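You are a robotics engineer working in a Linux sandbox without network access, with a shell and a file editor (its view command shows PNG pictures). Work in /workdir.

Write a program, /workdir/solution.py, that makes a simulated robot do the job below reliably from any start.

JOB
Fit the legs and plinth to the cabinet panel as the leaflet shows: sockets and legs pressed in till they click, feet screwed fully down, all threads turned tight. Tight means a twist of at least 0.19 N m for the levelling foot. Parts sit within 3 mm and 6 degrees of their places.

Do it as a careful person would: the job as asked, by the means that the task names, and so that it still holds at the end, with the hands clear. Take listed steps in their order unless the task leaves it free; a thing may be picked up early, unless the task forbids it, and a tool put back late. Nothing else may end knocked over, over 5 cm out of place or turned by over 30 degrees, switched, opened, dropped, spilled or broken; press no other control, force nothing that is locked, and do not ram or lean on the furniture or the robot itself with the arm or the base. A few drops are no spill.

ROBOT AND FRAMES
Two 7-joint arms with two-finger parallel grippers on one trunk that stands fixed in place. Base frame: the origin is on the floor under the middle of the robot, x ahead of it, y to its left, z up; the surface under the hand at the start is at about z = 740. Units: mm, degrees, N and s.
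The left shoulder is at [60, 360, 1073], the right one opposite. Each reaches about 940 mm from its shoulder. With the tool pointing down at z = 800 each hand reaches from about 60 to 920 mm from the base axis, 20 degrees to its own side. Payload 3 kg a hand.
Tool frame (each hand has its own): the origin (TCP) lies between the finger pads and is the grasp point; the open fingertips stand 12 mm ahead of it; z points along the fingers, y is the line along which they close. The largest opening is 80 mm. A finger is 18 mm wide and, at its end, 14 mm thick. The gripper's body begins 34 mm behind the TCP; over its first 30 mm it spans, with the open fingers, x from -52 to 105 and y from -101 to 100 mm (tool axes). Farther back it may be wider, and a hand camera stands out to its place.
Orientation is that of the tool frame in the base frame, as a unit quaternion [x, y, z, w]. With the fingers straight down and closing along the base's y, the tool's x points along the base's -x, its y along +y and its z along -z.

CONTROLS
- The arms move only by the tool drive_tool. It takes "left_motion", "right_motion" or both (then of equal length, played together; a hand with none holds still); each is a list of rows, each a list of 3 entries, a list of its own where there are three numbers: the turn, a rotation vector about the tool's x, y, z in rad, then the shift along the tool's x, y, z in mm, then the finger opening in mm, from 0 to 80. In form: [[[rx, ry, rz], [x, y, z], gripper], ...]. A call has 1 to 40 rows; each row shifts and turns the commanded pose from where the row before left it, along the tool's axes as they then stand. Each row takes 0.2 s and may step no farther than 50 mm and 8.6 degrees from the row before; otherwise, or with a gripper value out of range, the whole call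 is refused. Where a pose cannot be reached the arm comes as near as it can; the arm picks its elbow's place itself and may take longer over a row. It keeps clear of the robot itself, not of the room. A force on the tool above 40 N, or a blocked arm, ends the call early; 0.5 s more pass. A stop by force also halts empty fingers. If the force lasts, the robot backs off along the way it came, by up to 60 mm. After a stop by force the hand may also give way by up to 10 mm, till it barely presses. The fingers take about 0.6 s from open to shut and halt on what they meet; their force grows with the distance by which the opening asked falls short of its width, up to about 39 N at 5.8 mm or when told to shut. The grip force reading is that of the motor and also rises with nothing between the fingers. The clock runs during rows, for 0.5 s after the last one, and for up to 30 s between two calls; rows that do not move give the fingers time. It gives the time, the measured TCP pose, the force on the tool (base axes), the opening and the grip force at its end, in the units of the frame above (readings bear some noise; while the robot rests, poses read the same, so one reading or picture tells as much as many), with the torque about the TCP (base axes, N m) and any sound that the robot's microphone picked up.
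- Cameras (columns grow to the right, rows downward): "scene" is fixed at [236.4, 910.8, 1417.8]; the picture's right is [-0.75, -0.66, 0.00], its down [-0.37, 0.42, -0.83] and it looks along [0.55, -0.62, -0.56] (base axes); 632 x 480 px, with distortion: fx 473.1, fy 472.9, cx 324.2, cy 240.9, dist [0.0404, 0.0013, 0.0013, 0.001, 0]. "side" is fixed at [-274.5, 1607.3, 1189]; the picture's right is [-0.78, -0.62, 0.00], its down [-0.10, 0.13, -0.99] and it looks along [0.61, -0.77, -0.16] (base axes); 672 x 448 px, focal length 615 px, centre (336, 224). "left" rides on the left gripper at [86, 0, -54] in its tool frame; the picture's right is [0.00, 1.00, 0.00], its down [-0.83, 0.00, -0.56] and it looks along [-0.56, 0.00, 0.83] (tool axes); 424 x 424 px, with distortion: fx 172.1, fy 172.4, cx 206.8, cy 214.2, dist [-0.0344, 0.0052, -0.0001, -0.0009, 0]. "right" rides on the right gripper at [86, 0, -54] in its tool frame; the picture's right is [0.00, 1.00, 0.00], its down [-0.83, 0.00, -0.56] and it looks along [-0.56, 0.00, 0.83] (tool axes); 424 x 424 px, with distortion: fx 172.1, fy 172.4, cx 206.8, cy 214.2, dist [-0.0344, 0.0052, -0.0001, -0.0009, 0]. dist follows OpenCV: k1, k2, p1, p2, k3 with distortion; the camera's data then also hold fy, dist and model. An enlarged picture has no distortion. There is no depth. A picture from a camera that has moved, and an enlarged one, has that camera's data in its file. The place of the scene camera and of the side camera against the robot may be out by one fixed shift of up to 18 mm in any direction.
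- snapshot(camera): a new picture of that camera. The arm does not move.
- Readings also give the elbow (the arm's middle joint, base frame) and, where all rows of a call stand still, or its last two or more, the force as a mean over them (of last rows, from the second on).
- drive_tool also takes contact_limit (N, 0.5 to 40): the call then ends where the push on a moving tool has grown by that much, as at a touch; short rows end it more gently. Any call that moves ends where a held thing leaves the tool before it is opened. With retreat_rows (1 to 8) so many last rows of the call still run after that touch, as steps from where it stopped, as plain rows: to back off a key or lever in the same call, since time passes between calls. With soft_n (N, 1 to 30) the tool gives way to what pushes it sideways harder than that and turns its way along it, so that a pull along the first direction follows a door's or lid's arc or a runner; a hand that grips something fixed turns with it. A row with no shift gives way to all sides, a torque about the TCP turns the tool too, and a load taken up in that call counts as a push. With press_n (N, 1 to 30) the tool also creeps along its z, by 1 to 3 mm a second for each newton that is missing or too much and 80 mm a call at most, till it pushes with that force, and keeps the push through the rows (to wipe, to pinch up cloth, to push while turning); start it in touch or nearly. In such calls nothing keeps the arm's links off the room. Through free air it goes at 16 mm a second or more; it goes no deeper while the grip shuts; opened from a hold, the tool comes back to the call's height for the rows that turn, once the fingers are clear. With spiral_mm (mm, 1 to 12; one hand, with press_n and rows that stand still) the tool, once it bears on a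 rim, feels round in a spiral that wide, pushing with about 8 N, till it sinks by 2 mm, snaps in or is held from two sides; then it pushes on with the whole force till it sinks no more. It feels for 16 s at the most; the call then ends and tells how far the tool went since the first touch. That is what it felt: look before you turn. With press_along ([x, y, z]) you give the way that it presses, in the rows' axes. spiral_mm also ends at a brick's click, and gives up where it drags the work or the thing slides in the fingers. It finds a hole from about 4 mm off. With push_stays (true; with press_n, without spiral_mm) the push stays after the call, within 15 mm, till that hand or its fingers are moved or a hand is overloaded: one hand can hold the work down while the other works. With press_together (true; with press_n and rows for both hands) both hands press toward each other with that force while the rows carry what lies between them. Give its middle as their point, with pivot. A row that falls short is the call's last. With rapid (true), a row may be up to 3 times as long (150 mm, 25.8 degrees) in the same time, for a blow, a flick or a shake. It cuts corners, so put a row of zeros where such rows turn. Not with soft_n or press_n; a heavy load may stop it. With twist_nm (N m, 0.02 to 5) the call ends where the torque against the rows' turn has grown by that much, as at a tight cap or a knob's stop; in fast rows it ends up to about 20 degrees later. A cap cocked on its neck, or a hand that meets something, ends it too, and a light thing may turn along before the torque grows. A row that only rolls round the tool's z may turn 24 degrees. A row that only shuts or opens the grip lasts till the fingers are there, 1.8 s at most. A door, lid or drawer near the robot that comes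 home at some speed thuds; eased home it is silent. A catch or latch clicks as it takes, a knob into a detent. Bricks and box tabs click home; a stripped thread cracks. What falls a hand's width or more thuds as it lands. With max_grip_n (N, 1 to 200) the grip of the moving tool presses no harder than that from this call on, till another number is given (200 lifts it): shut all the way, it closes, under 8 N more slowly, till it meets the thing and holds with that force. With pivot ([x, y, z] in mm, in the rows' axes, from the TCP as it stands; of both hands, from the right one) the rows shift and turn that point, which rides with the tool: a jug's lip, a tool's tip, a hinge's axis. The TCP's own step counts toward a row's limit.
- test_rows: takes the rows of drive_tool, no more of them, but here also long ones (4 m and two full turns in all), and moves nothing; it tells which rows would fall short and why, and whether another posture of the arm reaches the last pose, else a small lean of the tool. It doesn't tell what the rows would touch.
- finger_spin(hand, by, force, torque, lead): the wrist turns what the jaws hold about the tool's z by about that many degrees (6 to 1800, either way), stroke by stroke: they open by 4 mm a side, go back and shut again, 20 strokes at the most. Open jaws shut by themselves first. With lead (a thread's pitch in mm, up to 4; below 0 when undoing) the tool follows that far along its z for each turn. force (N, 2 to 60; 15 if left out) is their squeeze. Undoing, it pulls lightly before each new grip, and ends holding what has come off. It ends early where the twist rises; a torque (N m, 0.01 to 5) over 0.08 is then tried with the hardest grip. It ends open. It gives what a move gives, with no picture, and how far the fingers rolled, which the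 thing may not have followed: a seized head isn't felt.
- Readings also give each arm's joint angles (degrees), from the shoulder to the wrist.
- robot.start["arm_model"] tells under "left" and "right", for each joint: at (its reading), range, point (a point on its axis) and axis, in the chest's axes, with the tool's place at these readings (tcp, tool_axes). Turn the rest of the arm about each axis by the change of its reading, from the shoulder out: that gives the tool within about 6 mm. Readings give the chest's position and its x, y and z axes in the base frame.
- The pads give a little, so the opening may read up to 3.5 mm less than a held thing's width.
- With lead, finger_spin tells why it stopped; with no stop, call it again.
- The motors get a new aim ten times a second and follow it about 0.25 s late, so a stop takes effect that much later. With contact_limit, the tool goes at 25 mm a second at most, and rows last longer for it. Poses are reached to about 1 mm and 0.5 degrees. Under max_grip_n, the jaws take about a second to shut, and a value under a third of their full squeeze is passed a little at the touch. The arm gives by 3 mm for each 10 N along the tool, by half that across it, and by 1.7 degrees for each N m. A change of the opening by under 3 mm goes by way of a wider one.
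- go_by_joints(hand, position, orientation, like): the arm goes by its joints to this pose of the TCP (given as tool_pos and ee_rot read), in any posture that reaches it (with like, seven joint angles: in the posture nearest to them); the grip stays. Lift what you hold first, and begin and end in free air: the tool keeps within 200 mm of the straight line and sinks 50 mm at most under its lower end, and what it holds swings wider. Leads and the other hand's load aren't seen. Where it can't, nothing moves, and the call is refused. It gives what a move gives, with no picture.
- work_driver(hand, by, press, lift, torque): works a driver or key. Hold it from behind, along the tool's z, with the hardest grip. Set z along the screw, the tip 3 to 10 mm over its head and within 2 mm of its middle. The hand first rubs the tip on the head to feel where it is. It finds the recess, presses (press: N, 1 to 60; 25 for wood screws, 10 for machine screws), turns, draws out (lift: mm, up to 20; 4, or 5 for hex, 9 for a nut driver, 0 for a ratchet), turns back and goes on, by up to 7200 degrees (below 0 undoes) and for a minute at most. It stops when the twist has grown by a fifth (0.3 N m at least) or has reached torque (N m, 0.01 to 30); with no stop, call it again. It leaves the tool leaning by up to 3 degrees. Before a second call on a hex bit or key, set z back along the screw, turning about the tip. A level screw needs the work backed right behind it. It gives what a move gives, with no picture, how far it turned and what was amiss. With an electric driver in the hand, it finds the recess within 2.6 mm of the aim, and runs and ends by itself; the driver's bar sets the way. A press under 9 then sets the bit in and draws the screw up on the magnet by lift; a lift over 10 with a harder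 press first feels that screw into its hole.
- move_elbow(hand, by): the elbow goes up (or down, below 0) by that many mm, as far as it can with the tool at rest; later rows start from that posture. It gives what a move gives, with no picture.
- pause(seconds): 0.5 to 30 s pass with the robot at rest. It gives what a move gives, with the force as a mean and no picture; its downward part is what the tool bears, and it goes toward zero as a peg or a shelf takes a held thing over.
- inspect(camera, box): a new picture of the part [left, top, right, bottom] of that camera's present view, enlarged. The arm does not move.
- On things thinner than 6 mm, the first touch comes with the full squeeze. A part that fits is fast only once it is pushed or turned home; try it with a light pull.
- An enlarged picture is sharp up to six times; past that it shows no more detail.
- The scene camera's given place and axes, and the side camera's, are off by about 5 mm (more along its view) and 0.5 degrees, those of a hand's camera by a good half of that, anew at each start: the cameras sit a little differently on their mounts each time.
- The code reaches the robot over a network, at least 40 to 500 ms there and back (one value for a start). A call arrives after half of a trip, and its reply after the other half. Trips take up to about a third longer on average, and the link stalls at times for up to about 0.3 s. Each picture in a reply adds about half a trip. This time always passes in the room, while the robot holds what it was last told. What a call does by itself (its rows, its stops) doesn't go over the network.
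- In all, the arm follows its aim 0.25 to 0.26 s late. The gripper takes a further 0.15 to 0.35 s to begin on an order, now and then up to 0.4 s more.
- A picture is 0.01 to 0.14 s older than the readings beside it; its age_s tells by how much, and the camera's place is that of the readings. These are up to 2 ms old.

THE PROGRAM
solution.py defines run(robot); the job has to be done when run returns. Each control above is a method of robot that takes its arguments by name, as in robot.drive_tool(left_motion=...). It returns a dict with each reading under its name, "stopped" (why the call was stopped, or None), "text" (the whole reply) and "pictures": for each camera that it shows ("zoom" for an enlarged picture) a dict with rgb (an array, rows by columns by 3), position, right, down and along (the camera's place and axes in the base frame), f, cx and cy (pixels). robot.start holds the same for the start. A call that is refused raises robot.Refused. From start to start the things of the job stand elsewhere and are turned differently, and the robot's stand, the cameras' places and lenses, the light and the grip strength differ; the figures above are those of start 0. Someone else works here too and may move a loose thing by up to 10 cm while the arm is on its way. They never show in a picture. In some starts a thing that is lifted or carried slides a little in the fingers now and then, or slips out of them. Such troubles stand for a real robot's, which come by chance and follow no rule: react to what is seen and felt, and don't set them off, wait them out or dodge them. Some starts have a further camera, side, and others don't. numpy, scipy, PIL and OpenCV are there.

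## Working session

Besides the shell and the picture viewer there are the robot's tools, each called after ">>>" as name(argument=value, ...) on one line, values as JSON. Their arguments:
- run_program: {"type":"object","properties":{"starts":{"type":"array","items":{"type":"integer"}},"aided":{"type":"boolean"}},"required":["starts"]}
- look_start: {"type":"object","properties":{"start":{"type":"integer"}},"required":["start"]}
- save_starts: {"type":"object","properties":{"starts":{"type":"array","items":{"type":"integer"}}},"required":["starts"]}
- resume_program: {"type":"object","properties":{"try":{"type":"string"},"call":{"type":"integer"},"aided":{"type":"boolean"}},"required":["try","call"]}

Start 0 reads:
clock: 0.0
left_tool_pos: [655.0, 245.3, 1058.3]
left_ee_rot: [0.0, 1.0, 0.0, 0.0]
left_force: [-0.3, -0.3, 0.5]
left_moment: [0.0, 0.03, 0.0]
left_width: 80.3
left_grasp_force: 0.1
left_joint angles: [6.7, 10.5, 4.5, 106.9, -0.9, 62.6, 11.5]
left_elbow: [197.6, 337.4, 1365.6]
right_tool_pos: [534.6, -188.2, 1069.6]
right_ee_rot: [0.0, 1.0, 0.0, 0.0]
right_force: [0.9, -0.4, -0.2]
right_moment: [0.02, 0.0, 0.01]
right_width: 79.9
right_grasp_force: 0.0
right_joint angles: [14.0, -7.1, 5.7, 127.0, 0.8, 60.1, 19.3]
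right_elbow: [96.6, -340.7, 1397.5]
chest position: [-0.1, 0.0, 1072.9]
chest axes: [[1.0, 0.0, 0.0], [0.0, 1.0, 0.0], [0.0, 0.0, 1.0]]
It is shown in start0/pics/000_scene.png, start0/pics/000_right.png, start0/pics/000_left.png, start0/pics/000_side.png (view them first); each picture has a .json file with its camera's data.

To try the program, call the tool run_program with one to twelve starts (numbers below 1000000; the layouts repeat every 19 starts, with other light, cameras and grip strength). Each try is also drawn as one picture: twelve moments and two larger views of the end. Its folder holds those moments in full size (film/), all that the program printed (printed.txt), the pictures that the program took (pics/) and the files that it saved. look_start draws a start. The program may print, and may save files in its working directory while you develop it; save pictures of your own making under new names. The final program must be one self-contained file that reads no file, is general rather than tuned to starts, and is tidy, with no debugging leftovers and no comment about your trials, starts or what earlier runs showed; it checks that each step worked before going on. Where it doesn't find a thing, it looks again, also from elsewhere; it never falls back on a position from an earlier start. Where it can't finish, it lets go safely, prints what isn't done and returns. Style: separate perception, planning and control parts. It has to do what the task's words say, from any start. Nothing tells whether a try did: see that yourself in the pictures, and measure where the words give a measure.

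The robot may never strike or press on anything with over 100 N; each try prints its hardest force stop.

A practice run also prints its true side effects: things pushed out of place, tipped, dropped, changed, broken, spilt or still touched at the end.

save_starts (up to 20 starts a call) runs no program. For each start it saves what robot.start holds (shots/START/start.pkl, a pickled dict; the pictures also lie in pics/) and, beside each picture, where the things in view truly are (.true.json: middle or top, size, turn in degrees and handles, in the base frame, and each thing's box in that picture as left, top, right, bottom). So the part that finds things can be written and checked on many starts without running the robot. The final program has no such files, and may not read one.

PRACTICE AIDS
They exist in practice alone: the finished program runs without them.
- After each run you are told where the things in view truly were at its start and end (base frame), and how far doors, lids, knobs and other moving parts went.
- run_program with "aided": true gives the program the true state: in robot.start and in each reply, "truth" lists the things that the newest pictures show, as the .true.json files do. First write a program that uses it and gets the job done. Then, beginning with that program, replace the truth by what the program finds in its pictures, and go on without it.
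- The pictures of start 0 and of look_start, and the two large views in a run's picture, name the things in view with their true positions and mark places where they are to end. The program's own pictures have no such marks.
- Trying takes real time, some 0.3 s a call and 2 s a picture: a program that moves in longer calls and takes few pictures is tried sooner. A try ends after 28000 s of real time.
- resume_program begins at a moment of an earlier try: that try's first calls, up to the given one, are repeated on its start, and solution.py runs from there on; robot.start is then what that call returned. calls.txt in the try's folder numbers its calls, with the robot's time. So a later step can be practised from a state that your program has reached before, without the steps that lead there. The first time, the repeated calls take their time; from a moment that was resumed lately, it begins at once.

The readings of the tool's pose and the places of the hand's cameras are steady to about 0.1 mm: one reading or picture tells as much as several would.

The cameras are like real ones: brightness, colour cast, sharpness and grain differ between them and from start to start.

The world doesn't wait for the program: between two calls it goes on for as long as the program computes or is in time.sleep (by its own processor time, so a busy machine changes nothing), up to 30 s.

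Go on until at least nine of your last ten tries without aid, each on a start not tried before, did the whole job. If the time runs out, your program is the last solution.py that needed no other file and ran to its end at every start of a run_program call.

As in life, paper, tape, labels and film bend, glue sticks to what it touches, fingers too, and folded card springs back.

```bash
cd /workdir; ls -laR . | head -50; cat start0/pics/*.json; nproc; free -g; python3 -V
```

```text
.:
total 16
drwxr-xr-x  4 agent agent 4096 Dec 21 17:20 .
drwxr-xr-x 22 root  root  4096 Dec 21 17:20 ..
drwxr-xr-x  2 agent agent 4096 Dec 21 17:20 pics
drwxr-xr-x  3 agent agent 4096 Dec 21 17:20 start0

./pics:
total 8
drwxr-xr-x 2 agent agent 4096 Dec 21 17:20 .
drwxr-xr-x 4 agent agent 4096 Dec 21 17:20 ..

./start0:
total 12
drwxr-xr-x 3 agent agent 4096 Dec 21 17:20 .
drwxr-xr-x 4 agent agent 4096 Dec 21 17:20 ..
drwxr-xr-x 2 agent agent 4096 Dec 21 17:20 pics

./start0/pics:
total 1272
drwxr-xr-x 2 agent agent   4096 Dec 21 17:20 .
drwxr-xr-x 3 agent agent   4096 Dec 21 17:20 ..
-rw-r--r-- 1 agent agent    274 Jan  1  1970 000_left.json
-rw-r--r-- 1 agent agent 247029 Jan  1  1970 000_left.png
-rw-r--r-- 1 agent agent    276 Jan  1  1970 000_right.json
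-rw-r--r-- 1 agent agent 220218 Jan  1  1970 000_right.png
-rw-r--r-- 1 agent agent    271 Jan  1  1970 000_scene.json
-rw-r--r-- 1 agent agent 403573 Jan  1  1970 000_scene.png
-rw-r--r-- 1 agent agent    198 Jan  1  1970 000_side.json
-rw-r--r-- 1 agent agent 399382 Jan  1  1970 000_side.png
{"position": [568.4, 245.2, 1112.2], "right": [0.0005, 1.0, -0.0009], "down": [0.8269, 0.0001, 0.5623], "along": [0.5623, -0.0011, -0.8269], "f": 172.1, "cx": 206.8, "cy": 214.2, "fy": 172.4, "dist": [-0.0344, 0.0052, -0.0001, -0.0009, 0], "model": "radial", "age_s": 0.051}{"position": [448.5, -188.3, 1123.6], "right": [0.0007, 1.0, -0.0009], "down": [0.8272, -0.0001, 0.5618], "along": [0.5618, -0.0011, -0.8272], "f": 172.1, "cx": 206.8, "cy": 214.2, "fy": 172.4, "dist": [-0.0344, 0.0052, -0.0001, -0.0009, 0], "model": "radial", "age_s": 0.037}{"position": [236.4, 910.8, 1417.8], "right": [-0.7498, -0.6616, 0.0], "down": [-0.3691, 0.4183, -0.83], "along": [0.5491, -0.6223, -0.5578], "f": 473.1, "cx": 324.2, "cy": 240.9, "fy": 472.9, "dist": [0.0404, 0.0013, 0.0013, 0.001, 0], "model": "radial", "age_s": 0.088}{"position": [-274.5, 1607.3, 1189.0], "right": [-0.7835, -0.6214, 0.0], "down": [-0.1014, 0.1279, -0.9866], "along": [0.6131, -0.773, -0.1632], "f": 615.4, "cx": 336.0, "cy": 224.0, "age_s": 0.109}2
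               total        used        free      shared  buff/cache   available
Mem:               3           0           3           0           0           3
Swap:              0           0           0
Python 3.13.15
```

View /workdir/start0/pics/000_scene.png

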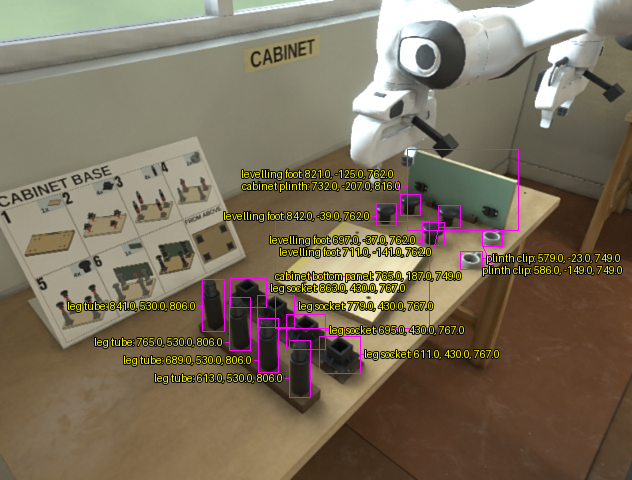

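View /workdir/start0/pics/000_right.png

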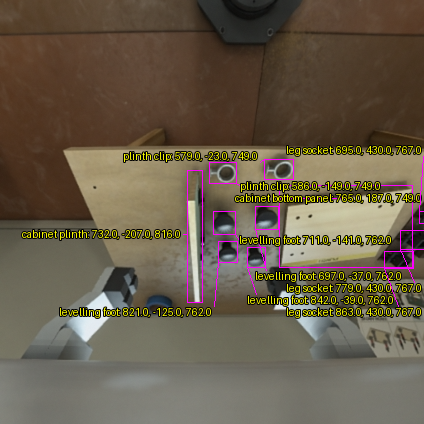

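View /workdir/start0/pics/000_left.png

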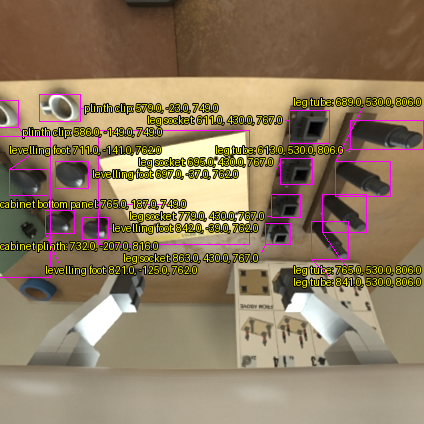

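View /workdir/start0/pics/000_side.png

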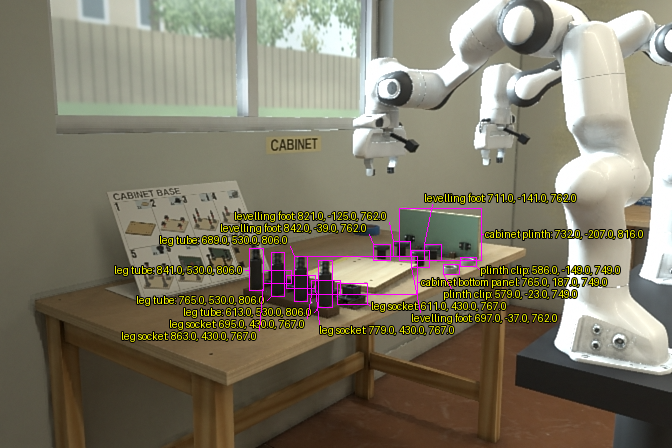

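>>> save_starts(starts=[0,1,2,3,4,5,6,7,8,9,10,11,12,13,14,15,16,17,18])

```text
shots/0: start.pkl, pics/000_scene.true.json, pics/000_right.true.json, pics/000_left.true.json, pics/000_side.true.json
shots/1: start.pkl, pics/000_scene.true.json, pics/000_right.true.json, pics/000_left.true.json, pics/000_side.true.json
shots/2: start.pkl, pics/000_scene.true.json, pics/000_right.true.json, pics/000_left.true.json, pics/000_side.true.json
shots/3: start.pkl, pics/000_scene.true.json, pics/000_right.true.json, pics/000_left.true.json, pics/000_side.true.json
shots/4: start.pkl, pics/000_scene.true.json, pics/000_right.true.json, pics/000_left.true.json, pics/000_side.true.json
shots/5: start.pkl, pics/000_scene.true.json, pics/000_right.true.json, pics/000_left.true.json, pics/000_side.true.json
shots/6: start.pkl, pics/000_scene.true.json, pics/000_right.true.json, pics/000_left.true.json, pics/000_side.true.json
shots/7: start.pkl, pics/000_scene.true.json, pics/000_right.true.json, pics/000_left.true.json, pics/000_side.true.json
shots/8: start.pkl, pics/000_scene.true.json, pics/000_right.true.json, pics/000_left.true.json, pics/000_side.true.json
shots/9: start.pkl, pics/000_scene.true.json, pics/000_right.true.json, pics/000_left.true.json, pics/000_side.true.json
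shots/10: start.pkl, pics/000_scene.true.json, pics/000_right.true.json, pics/000_left.true.json, pics/000_side.true.json
shots/11: start.pkl, pics/000_scene.true.json, pics/000_right.true.json, pics/000_left.true.json, pics/000_side.true.json
shots/12: start.pkl, pics/000_scene.true.json, pics/000_right.true.json, pics/000_left.true.json, pics/000_side.true.json
shots/13: start.pkl, pics/000_scene.true.json, pics/000_right.true.json, pics/000_left.true.json, pics/000_side.true.json
shots/14: start.pkl, pics/000_scene.true.json, pics/000_right.true.json, pics/000_left.true.json, pics/000_side.true.json
shots/15: start.pkl, pics/000_scene.true.json, pics/000_right.true.json, pics/000_left.true.json, pics/000_side.true.json
shots/16: start.pkl, pics/000_scene.true.json, pics/000_right.true.json, pics/000_left.true.json, pics/000_side.true.json
shots/17: start.pkl, pics/000_scene.true.json, pics/000_right.true.json, pics/000_left.true.json, pics/000_side.true.json
shots/18: start.pkl, pics/000_scene.true.json, pics/000_right.true.json, pics/000_left.true.json, pics/000_side.true.json
```

```bash
cd /workdir; cat > solution.py <<'EOF'
import numpy as np
from PIL import Image
def run(robot):
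    s = robot.start
    for k,v in s.items():
        if k not in ('pictures',): print(k, ':', v)
    print([m for m in dir(robot) if not m.startswith('_')])
    for box in ([0,130,250,350],[0,170,130,280],[90,150,220,260],[20,240,160,350],[120,190,250,310],[190,260,370,410],[360,140,530,280],[460,220,520,280],[400,165,440,205],[270,210,430,330]):
        r = robot.inspect(camera='scene', box=box)
        print(r['text'])
        print({k:v for k,v in r['pictures']['zoom'].items() if k!='rgb'}, r['pictures']['zoom']['rgb'].shape)
EOF
```

```text
(no output)
```

>>> run_program(starts=[0], aided=true)

```text
start 0: the program ran to its end; ended at 4 s after 10 calls; force stops 0; side effects: none; picture: runs/002_start0/film.png
truly, at the start (base frame, mm): cabinet bottom panel middle [765.0, 187.0, 749.0], turned -80.0 degrees; plinth clip middle [579.0, -23.0, 749.0], turned -91.0 degrees; plinth clip middle [586.0, -149.0, 749.0], turned -93.0 degrees; cabinet plinth middle [732.0, -207.0, 816.0], turned -90.0 degrees; leg socket middle [611.0, 430.0, 767.0], turned -90.0 degrees; leg tube middle [613.0, 530.0, 806.0], turned -90.0 degrees; levelling foot middle [697.0, -37.0, 762.0], turned -77.0 degrees; leg socket middle [695.0, 430.0, 767.0], turned -90.0 degrees; leg tube middle [689.0, 530.0, 806.0], turned -90.0 degrees; levelling foot middle [711.0, -141.0, 762.0], turned -85.0 degrees; leg socket middle [779.0, 430.0, 767.0], turned -90.0 degrees; leg tube middle [765.0, 530.0, 806.0], turned -90.0 degrees; levelling foot middle [842.0, -39.0, 762.0], turned -101.0 degrees; leg socket middle [863.0, 430.0, 767.0], turned -90.0 degrees; leg tube middle [841.0, 530.0, 806.0], turned -90.0 degrees; levelling foot middle [821.0, -125.0, 762.0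], turned -77.0 degrees
truly, at the end (base frame, mm): cabinet bottom panel middle [765.0, 187.0, 749.0], turned -80.0 degrees; plinth clip middle [579.0, -23.0, 749.0], turned -91.0 degrees; plinth clip middle [586.0, -149.0, 749.0], turned -93.0 degrees; cabinet plinth middle [732.0, -207.0, 816.0], turned -90.0 degrees; leg socket middle [611.0, 430.0, 767.0], turned -90.0 degrees; leg tube middle [613.0, 530.0, 806.0], turned -90.0 degrees; levelling foot middle [697.0, -37.0, 762.0], turned -77.0 degrees; leg socket middle [695.0, 430.0, 767.0], turned -90.0 degrees; leg tube middle [689.0, 530.0, 806.0], turned -90.0 degrees; levelling foot middle [711.0, -141.0, 762.0], turned -85.0 degrees; leg socket middle [779.0, 430.0, 767.0], turned -90.0 degrees; leg tube middle [765.0, 530.0, 806.0], turned -90.0 degrees; levelling foot middle [842.0, -39.0, 762.0], turned -101.0 degrees; leg socket middle [863.0, 430.0, 767.0], turned -90.0 degrees; leg tube middle [841.0, 530.0, 806.0], turned -90.0 degrees; levelling foot middle [821.0, -125.0, 762.0], turned -77.0 degrees
1,  0.4183, -0.83  ]), 'along': array([ 0.5491, -0.6223, -0.5578]), 'f': 2072.4, 'cx': 1400.2, 'cy': 309.0, 'age_s': 0.058} (479, 632, 3)
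4.36 times; it has an f, cx and cy of its own
{'position': array([ 236.4,  910.8, 1417.8]), 'right': array([-0.7498, -0.6616,  0.    ]), 'down': array([-0.3691,  0.4183, -0.83  ]), 'along': array([ 0.5491, -0.6223, -0.5578]), 'f': 2063.3, 'cx': 1049.1, 'cy': 395.6, 'age_s': 0.112} (479, 632, 3)
4.37 times; it has an f, cx and cy of its own
{'position': array([ 236.4,  910.8, 1417.8]), 'right': array([-0.7498, -0.6616,  0.    ]), 'down': array([-0.3691,  0.4183, -0.83  ]), 'along': array([ 0.5491, -0.6223, -0.5578]), 'f': 2069.3, 'cx': 1328.5, 'cy': 4.8, 'age_s': 0.082} (479, 632, 3)
3.99 times; it has an f, cx and cy of its own
{'position': array([ 236.4,  910.8, 1417.8]), 'right': array([-0.7498, -0.6616,  0.    ]), 'down': array([-0.3691,  0.4183, -0.83  ]), 'along': array([ 0.5491, -0.6223, -0.5578]), 'f': 1889.5, 'cx': 869.1, 'cy': 203.3, 'age_s': 0.12} (479, 632, 3)
3.21 times; it has an f, cx and cy of its own
{'position': array([ 236.4,  910.8, 1417.8]), 'right': array([-0.7498, -0.6616,  0.    ]), 'down': array([-0.3691,  0.4183, -0.83  ]), 'along': array([ 0.5491, -0.6223, -0.5578]), 'f': 1519.2, 'cx': 457.3, 'cy': -61.0, 'age_s': 0.07} (479, 632, 3)
3.42 times; it has an f, cx and cy of its own
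{'position': array([ 236.4,  910.8, 1417.8]), 'right': array([-0.7498, -0.6616,  0.    ]), 'down': array([-0.3691,  0.4183, -0.83  ]), 'along': array([ 0.5491, -0.6223, -0.5578]), 'f': 1619.2, 'cx': -94.3, 'cy': 344.9, 'age_s': 0.077} (479, 632, 3)
8.00 times; it has an f, cx and cy of its own
{'position': array([ 236.4,  910.8, 1417.8]), 'right': array([-0.7498, -0.6616,  0.    ]), 'down': array([-0.3691,  0.4183, -0.83  ]), 'along': array([ 0.5491, -0.6223, -0.5578]), 'f': 3786.8, 'cx': -1002.5, 'cy': 167.2, 'age_s': 0.084} (479, 632, 3)
11.98 times; it has an f, cx and cy of its own
{'position': array([ 236.4,  910.8, 1417.8]), 'right': array([-0.7498, -0.6616,  0.    ]), 'down': array([-0.3691,  0.4183, -0.83  ]), 'along': array([ 0.5491, -0.6223, -0.5578]), 'f': 5668.7, 'cx': -828.8, 'cy': 908.2, 'age_s': 0.101} (479, 632, 3)
3.96 times; it has an f, cx and cy of its own
{'position': array([ 236.4,  910.8, 1417.8]), 'right': array([-0.7498, -0.6616,  0.    ]), 'down': array([-0.3691,  0.4183, -0.83  ]), 'along': array([ 0.5491, -0.6223, -0.5578]), 'f': 1872.5, 'cx': 214.3, 'cy': 124.5, 'age_s': 0.118} (479, 632, 3)
```

```bash
cd /workdir; ls -R runs | head -80; head -c 9000 runs/002_start0/printed.txt; cat shots/0/pics/000_scene.true.json
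```

```text
runs:
002_start0

runs/002_start0:
calls.txt
film
film.png
pics
printed.txt
solution.py

runs/002_start0/film:
00_0s.png
01_0s.png
02_0s.png
03_0s.png
04_0s.png
05_0s.png
06_4s.png
07_4s.png
08_4s.png
09_4s.png
10_4s.png
11_4s.png

runs/002_start0/pics:
000_left.json
000_left.png
000_right.json
000_right.png
000_scene.json
000_scene.png
000_side.json
000_side.png
001_zoom.json
001_zoom.png
002_zoom.json
002_zoom.png
003_zoom.json
003_zoom.png
004_zoom.json
004_zoom.png
005_zoom.json
005_zoom.png
006_zoom.json
006_zoom.png
007_zoom.json
007_zoom.png
008_zoom.json
008_zoom.png
009_zoom.json
009_zoom.png
010_zoom.json
010_zoom.png
stopped : None
text : clock: 0.0
left_tool_pos: [655.0, 245.3, 1058.3]
left_ee_rot: [0.0, 1.0, 0.0, 0.0]
left_force: [-0.3, -0.3, 0.5]
left_moment: [0.0, 0.03, 0.0]
left_width: 80.3
left_grasp_force: 0.1
left_joint angles: [6.7, 10.5, 4.5, 106.9, -0.9, 62.6, 11.5]
left_elbow: [197.6, 337.4, 1365.6]
right_tool_pos: [534.6, -188.2, 1069.6]
right_ee_rot: [0.0, 1.0, 0.0, 0.0]
right_force: [0.9, -0.4, -0.2]
right_moment: [0.02, 0.0, 0.01]
right_width: 79.9
right_grasp_force: 0.0
right_joint angles: [14.0, -7.1, 5.7, 127.0, 0.8, 60.1, 19.3]
right_elbow: [96.6, -340.7, 1397.5]
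chest position: [-0.1, 0.0, 1072.9]
chest axes: [[1.0, 0.0, 0.0], [0.0, 1.0, 0.0], [0.0, 0.0, 1.0]]
clock : 0.0
left_tool_pos : [655.0, 245.3, 1058.3]
left_ee_rot : [0.0, 1.0, 0.0, 0.0]
left_force : [-0.3, -0.3, 0.5]
left_moment : [0.0, 0.03, 0.0]
left_width : 80.3
left_grasp_force : 0.1
left_joint angles : [6.7, 10.5, 4.5, 106.9, -0.9, 62.6, 11.5]
left_elbow : [197.6, 337.4, 1365.6]
right_tool_pos : [534.6, -188.2, 1069.6]
right_ee_rot : [0.0, 1.0, 0.0, 0.0]
right_force : [0.9, -0.4, -0.2]
right_moment : [0.02, 0.0, 0.01]
right_width : 79.9
right_grasp_force : 0.0
right_joint angles : [14.0, -7.1, 5.7, 127.0, 0.8, 60.1, 19.3]
right_elbow : [96.6, -340.7, 1397.5]
chest position : [-0.1, 0.0, 1072.9]
chest axes : [[1.0, 0.0, 0.0], [0.0, 1.0, 0.0], [0.0, 0.0, 1.0]]
truth : [{'name': 'cabinet bottom panel', 'centre': [765.0, 187.0, 749.0], 'size': [300.0, 240.0, 18.0], 'yaw': -80.0, 'tilt': 0, 'foot_top_z': [740.0, 758.0]}, {'name': 'plinth clip', 'centre': [579.0, -23.0, 749.0], 'size': [58.0, 42.0, 18.0], 'yaw': -91.0, 'tilt': 0, 'foot_top_z': [740.0, 758.0]}, {'name': 'plinth clip', 'centre': [586.0, -149.0, 749.0], 'size': [58.0, 42.0, 18.0], 'yaw': -93.0, 'tilt': 0, 'foot_top_z': [740.0, 758.0]}, {'name': 'cabinet plinth', 'centre': [732.0, -207.0, 816.0], 'size': [18.0, 300.0, 140.0], 'yaw': -90.0, 'tilt': 0, 'foot_top_z': [746.0, 886.0]}, {'name': 'leg socket', 'centre': [611.0, 430.0, 767.0], 'size': [54.0, 54.0, 41.0], 'yaw': -90.0, 'tilt': 0, 'foot_top_z': [747.0, 788.0]}, {'name': 'leg tube', 'centre': [613.0, 530.0, 806.0], 'size': [32.0, 32.0, 123.0], 'yaw': -90.0, 'tilt': 0, 'foot_top_z': [745.0, 868.0]}, {'name': 'levelling foot', 'centre': [697.0, -37.0, 762.0], 'size': [54.0, 54.0, 44.0], 'yaw': -77.0, 'tilt': 0, 'foot_top_z': [740.0, 784.0]}, {'name': 'leg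 socket', 'centre': [695.0, 430.0, 767.0], 'size': [54.0, 54.0, 41.0], 'yaw': -90.0, 'tilt': 0, 'foot_top_z': [747.0, 788.0]}, {'name': 'leg tube', 'centre': [689.0, 530.0, 806.0], 'size': [32.0, 32.0, 123.0], 'yaw': -90.0, 'tilt': 0, 'foot_top_z': [745.0, 868.0]}, {'name': 'levelling foot', 'centre': [711.0, -141.0, 762.0], 'size': [54.0, 54.0, 44.0], 'yaw': -85.0, 'tilt': 0, 'foot_top_z': [740.0, 784.0]}, {'name': 'leg socket', 'centre': [779.0, 430.0, 767.0], 'size': [54.0, 54.0, 41.0], 'yaw': -90.0, 'tilt': 0, 'foot_top_z': [747.0, 788.0]}, {'name': 'leg tube', 'centre': [765.0, 530.0, 806.0], 'size': [32.0, 32.0, 123.0], 'yaw': -90.0, 'tilt': 0, 'foot_top_z': [745.0, 868.0]}, {'name': 'levelling foot', 'centre': [842.0, -39.0, 762.0], 'size': [54.0, 54.0, 44.0], 'yaw': -101.0, 'tilt': 0, 'foot_top_z': [740.0, 784.0]}, {'name': 'leg socket', 'centre': [863.0, 430.0, 767.0], 'size': [54.0, 54.0, 41.0], 'yaw': -90.0, 'tilt': 0, 'foot_top_z': [747.0, 788.0]}, {'name': 'leg tube', 'centre': [841.0, 530.0, 806.0], 'size': [32.0, 32.0, 123.0], 'yaw': -90.0, 'tilt': 0, 'foot_top_z': [745.0, 868.0]}, {'name': 'levelling foot', 'centre': [821.0, -125.0, 762.0], 'size': [54.0, 54.0, 44.0], 'yaw': -77.0, 'tilt': 0, 'foot_top_z': [740.0, 784.0]}]
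arm_model : {'left': {'at': [6.67, 10.54, 4.52, 106.85, -0.93, 62.64, 11.55], 'range': [[-164.0, 164.0], [-99.0, 99.0], [-164.0, 164.0], [6.0, 174.0], [-164.0, 164.0], [-33.0, 179.0], [-209.0, 119.0]], 'point': [[60.0, 360.0, 0.0], [60.0, 360.0, 0.0], [117.4, 353.3, 310.7], [197.0, 337.4, 295.6], [568.5, 262.9, 192.4], [568.5, 262.9, 192.4], [654.8, 245.3, 85.4]], 'axis': [[0.0, 0.0, -1.0], [0.1162, 0.9932, 0.0], [-0.1817, 0.0213, -0.9831], [0.1928, 0.9811, -0.0144], [-0.8702, 0.1777, 0.4596], [0.2001, 0.9798, 0.0], [0.0, 0.0, 1.0]], 'slides': [False, False, False, False, False, False, False], 'tcp': [654.8, 245.3, -14.6], 'tool_axes': [[-1.0, -0.0001, 0.0], [-0.0001, 1.0, 0.0], [0.0, 0.0, -1.0]]}, 'right': {'at': [13.99, -7.11, 5.74, 127.01, 0.82, 60.08, 19.28], 'range': [[-164.0, 164.0], [-99.0, 99.0], [-164.0, 164.0], [6.0, 174.0], [-164.0, 164.0], [-33.0, 179.0], [-209.0, 119.0]], 'point': [[60.0, -360.0, 0.0], [60.0, -360.0, 0.0], [22.0, -369.5, 313.6], [99.1, -341.8, 323.7], [451.7, -217.2, 203.6], [451.7, -217.2, 203.6], [534.7, -188.1, 96.6]], 'axis': [[0.0, 0.0, 1.0], [-0.2418, 0.9703, 0.0], [-0.1201, -0.0299, 0.9923], [-0.3368, 0.9415, -0.0124], [0.818, 0.2861, -0.499], [-0.3301, 0.9439, 0.0001], [-0.0002, 0.0, -1.0]], 'slides': [False, False, False, False, False, False, False], 'tcp': [534.7, -188.1, -3.4], 'tool_axes': [[-1.0, 0.0, 0.0002], [0.0, 1.0, 0.0], [-0.0002, 0.0, -1.0]]}}
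['Refused', 'start']
2.18 times; it has an f, cx and cy of its own
{'position': array([ 236.4,  910.8, 1417.8]), 'right': array([-0.7498, -0.6616,  0.    ]), 'down': array([-0.3691,  0.4183, -0.83  ]), 'along': array([ 0.5491, -0.6223, -0.5578]), 'f': 1032.0, 'cx': 697.3, 'cy': 241.5, 'age_s': 0.108} (479, 632, 3)
4.38 times; it has an f, cx and cy of its own
{'position': array([ 236.4,  910.8, 1417.8]), 'right': array([-0.7498, -0.6616,  0.    ]), 'down': array([-0.3691,  0.4183, -0.83  ]), 'along': array([ 0.5491, -0.6223, -0.5578]), 'f': 2072.4, 'cx': 1400.2, 'cy': 309.0, 'age_s': 0.058} (479, 632, 3)
4.36 times; it has an f, cx and cy of its own
{'position': array([ 236.4,  910.8, 1417.8]), 'right': array([-0.7498, -0.6616,  0.    ]), 'down': array([-0.3691,  0.4183, -0.83  ]), 'along': array([ 0.5491, -0.6223, -0.5578]), 'f': 2063.3, 'cx': 1049.1, 'cy': 395.6, 'age_s': 0.112} (479, 632, 3)
4.37 times; it has an f, cx and cy of its own
{'position': array([ 236.4,  910.8, 1417.8]), 'right': array([-0.7498, -0.6616,  0.    ]), 'down': array([-0.3691,  0.4183, -0.83  ]), 'along': array([ 0.5491, -0.6223, -0.5578]), 'f': 2069.3, 'cx': 1328.5, 'cy': 4.8, 'age_s': 0.082} (479, 632, 3)
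3.99 times; it has an f, cx and cy of its own
{'position': array([ 236.4,  910.8, 1417.8]), 'right': array([-0.7498, -0.6616,  0.    ]), 'down': array([-0.3691,  0.4183, -0.83  ]), 'along': array([ 0.5491, -0.6223, -0.5578]), 'f': 1889.5, 'cx': 869.1, 'cy': 203.3, 'age_s': 0.12} (479, 632, 3)
3.21 times; it has an f, cx and cy of its own
{'position': array([ 236.4,  910.8, 1417.8]), 'right': array([-0.7498, -0.6616,  0.    ]), 'down': array([-0.3691,  0.4183, -0.83  ]), 'along': array([ 0.5491, -0.6223, -0.5578]), 'f': 1519.2, 'cx': 457.3, 'cy': -61.0, 'age_s': 0.07} (479, 632, 3)
3.42 times; it has an f, cx and cy of its own
{'position': array([ 236.4,  910.8, 1417.8]), 'right': array([-0.7498, -0.6616,  0.    ]), 'down': array([-0.3691,  0.4183, -0.83  ]), 'along': array([ 0.5491, -0.6223, -0.5578]), 'f': 1619.2, 'cx': -94.3, 'cy': 344.9, 'age_s': 0.077} (479, 632, 3)
8.00 times; it has an f, cx and cy of its own
{'position': array([ 236.4,  910.8, 1417.8]), 'right': array([-0.7498, -0.6616,  0.    ]), 'down': array([-0.3691,  0.4183, -0.83  ]), 'along': array([ 0.5491, -0.6223, -0.5578]), 'f': 3786.8, 'cx': -1002.5, 'cy': 167.2, 'age_s': 0.084} (479, 632, 3)
11.98 times; it has an f, cx and cy of its own
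{'position': array([ 236.4,  910.8, 1417.8]), 'right': array([-0.7498, -0.6616,  0.    ]), 'down': array([-0.3691,  0.4183, -0.83  ]), 'along': array([ 0.5491, -0.6223, -0.5578]), 'f': 5668.7, 'cx': -828.8, 'cy': 908.2, 'age_s': 0.101} (479, 632, 3)
3.96 times; it has an f, cx and cy of its own
{'position': array([ 236.4,  910.8, 1417.8]), 'right': array([-0.7498, -0.6616,  0.    ]), 'down': array([-0.3691,  0.4183, -0.83  ]), 'along': array([ 0.5491, -0.6223, -0.5578]), 'f': 1872.5, 'cx': 214.3, 'cy': 124.5, 'age_s': 0.118} (479, 632, 3)
{"time_s": 0.0, "things": [{"name": "cabinet bottom panel", "centre": [765.0, 187.0, 749.0], "size": [300.0, 240.0, 18.0], "yaw": -80.0, "tilt": 0, "foot_top_z": [740.0, 758.0], "box": [275, 221, 429, 328]}, {"name": "plinth clip", "centre": [579.0, -23.0, 749.0], "size": [58.0, 42.0, 18.0], "yaw": -91.0, "tilt": 0, "foot_top_z": [740.0, 758.0], "box": [460, 251, 482, 269]}, {"name": "plinth clip", "centre": [586.0, -149.0, 749.0], "size": [58.0, 42.0, 18.0], "yaw": -93.0, "tilt": 0, "foot_top_z": [740.0, 758.0], "box": [482, 230, 502, 246]}, {"name": "cabinet plinth", "centre": [732.0, -207.0, 816.0], "size": [18.0, 300.0, 140.0], "yaw": -90.0, "tilt": 0, "foot_top_z": [746.0, 886.0], "box": [407, 149, 518, 230]}, {"name": "leg socket", "centre": [611.0, 430.0, 767.0], "size": [54.0, 54.0, 41.0], "yaw": -90.0, "tilt": 0, "foot_top_z": [747.0, 788.0], "box": [319, 336, 360, 373]}, {"name": "leg tube", "centre": [613.0, 530.0, 806.0], "size": [32.0, 32.0, 123.0], "yaw": -90.0, "tilt": 0, "foot_top_z": [745.0, 868.0], "box": [289, 340, 310, 397]}, {"name": "levelling foot", "centre": [697.0, -37.0, 762.0], "size": [54.0, 54.0, 44.0], "yaw": -77.0, "tilt": 0, "foot_top_z": [740.0, 784.0], "box": [422, 222, 444, 245]}, {"name": "leg socket",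 "centre": [695.0, 430.0, 767.0], "size": [54.0, 54.0, 41.0], "yaw": -90.0, "tilt": 0, "foot_top_z": [747.0, 788.0], "box": [286, 314, 325, 349]}, {"name": "leg tube", "centre": [689.0, 530.0, 806.0], "size": [32.0, 32.0, 123.0], "yaw": -90.0, "tilt": 0, "foot_top_z": [745.0, 868.0], "box": [258, 318, 278, 372]}, {"name": "levelling foot", "centre": [711.0, -141.0, 762.0], "size": [54.0, 54.0, 44.0], "yaw": -85.0, "tilt": 0, "foot_top_z": [740.0, 784.0], "box": [438, 205, 460, 227]}, {"name": "leg socket", "centre": [779.0, 430.0, 767.0], "size": [54.0, 54.0, 41.0], "yaw": -90.0, "tilt": 0, "foot_top_z": [747.0, 788.0], "box": [257, 295, 294, 327]}, {"name": "leg tube", "centre": [765.0, 530.0, 806.0], "size": [32.0, 32.0, 123.0], "yaw": -90.0, "tilt": 0, "foot_top_z": [745.0, 868.0], "box": [229, 297, 250, 350]}, {"name": "levelling foot", "centre": [842.0, -39.0, 762.0], "size": [54.0, 54.0, 44.0], "yaw": -101.0, "tilt": 0, "foot_top_z": [740.0, 784.0], "box": [376, 203, 396, 225]}, {"name": "leg socket", "centre": [863.0, 430.0, 767.0], "size": [54.0, 54.0, 41.0], "yaw": -90.0, "tilt": 0, "foot_top_z": [747.0, 788.0], "box": [230, 278, 266, 307]}, {"name": "leg tube", "centre": [841.0, 530.0, 806.0], "size": [32.0, 32.0, 123.0], "yaw": -90.0, "tilt": 0, "foot_top_z": [745.0, 868.0], "box": [202, 279, 224, 331]}, {"name": "levelling foot", "centre": [821.0, -125.0, 762.0], "size": [54.0, 54.0, 44.0], "yaw": -77.0, "tilt": 0, "foot_top_z": [740.0, 784.0], "box": [400, 194, 420, 215]}]}
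```

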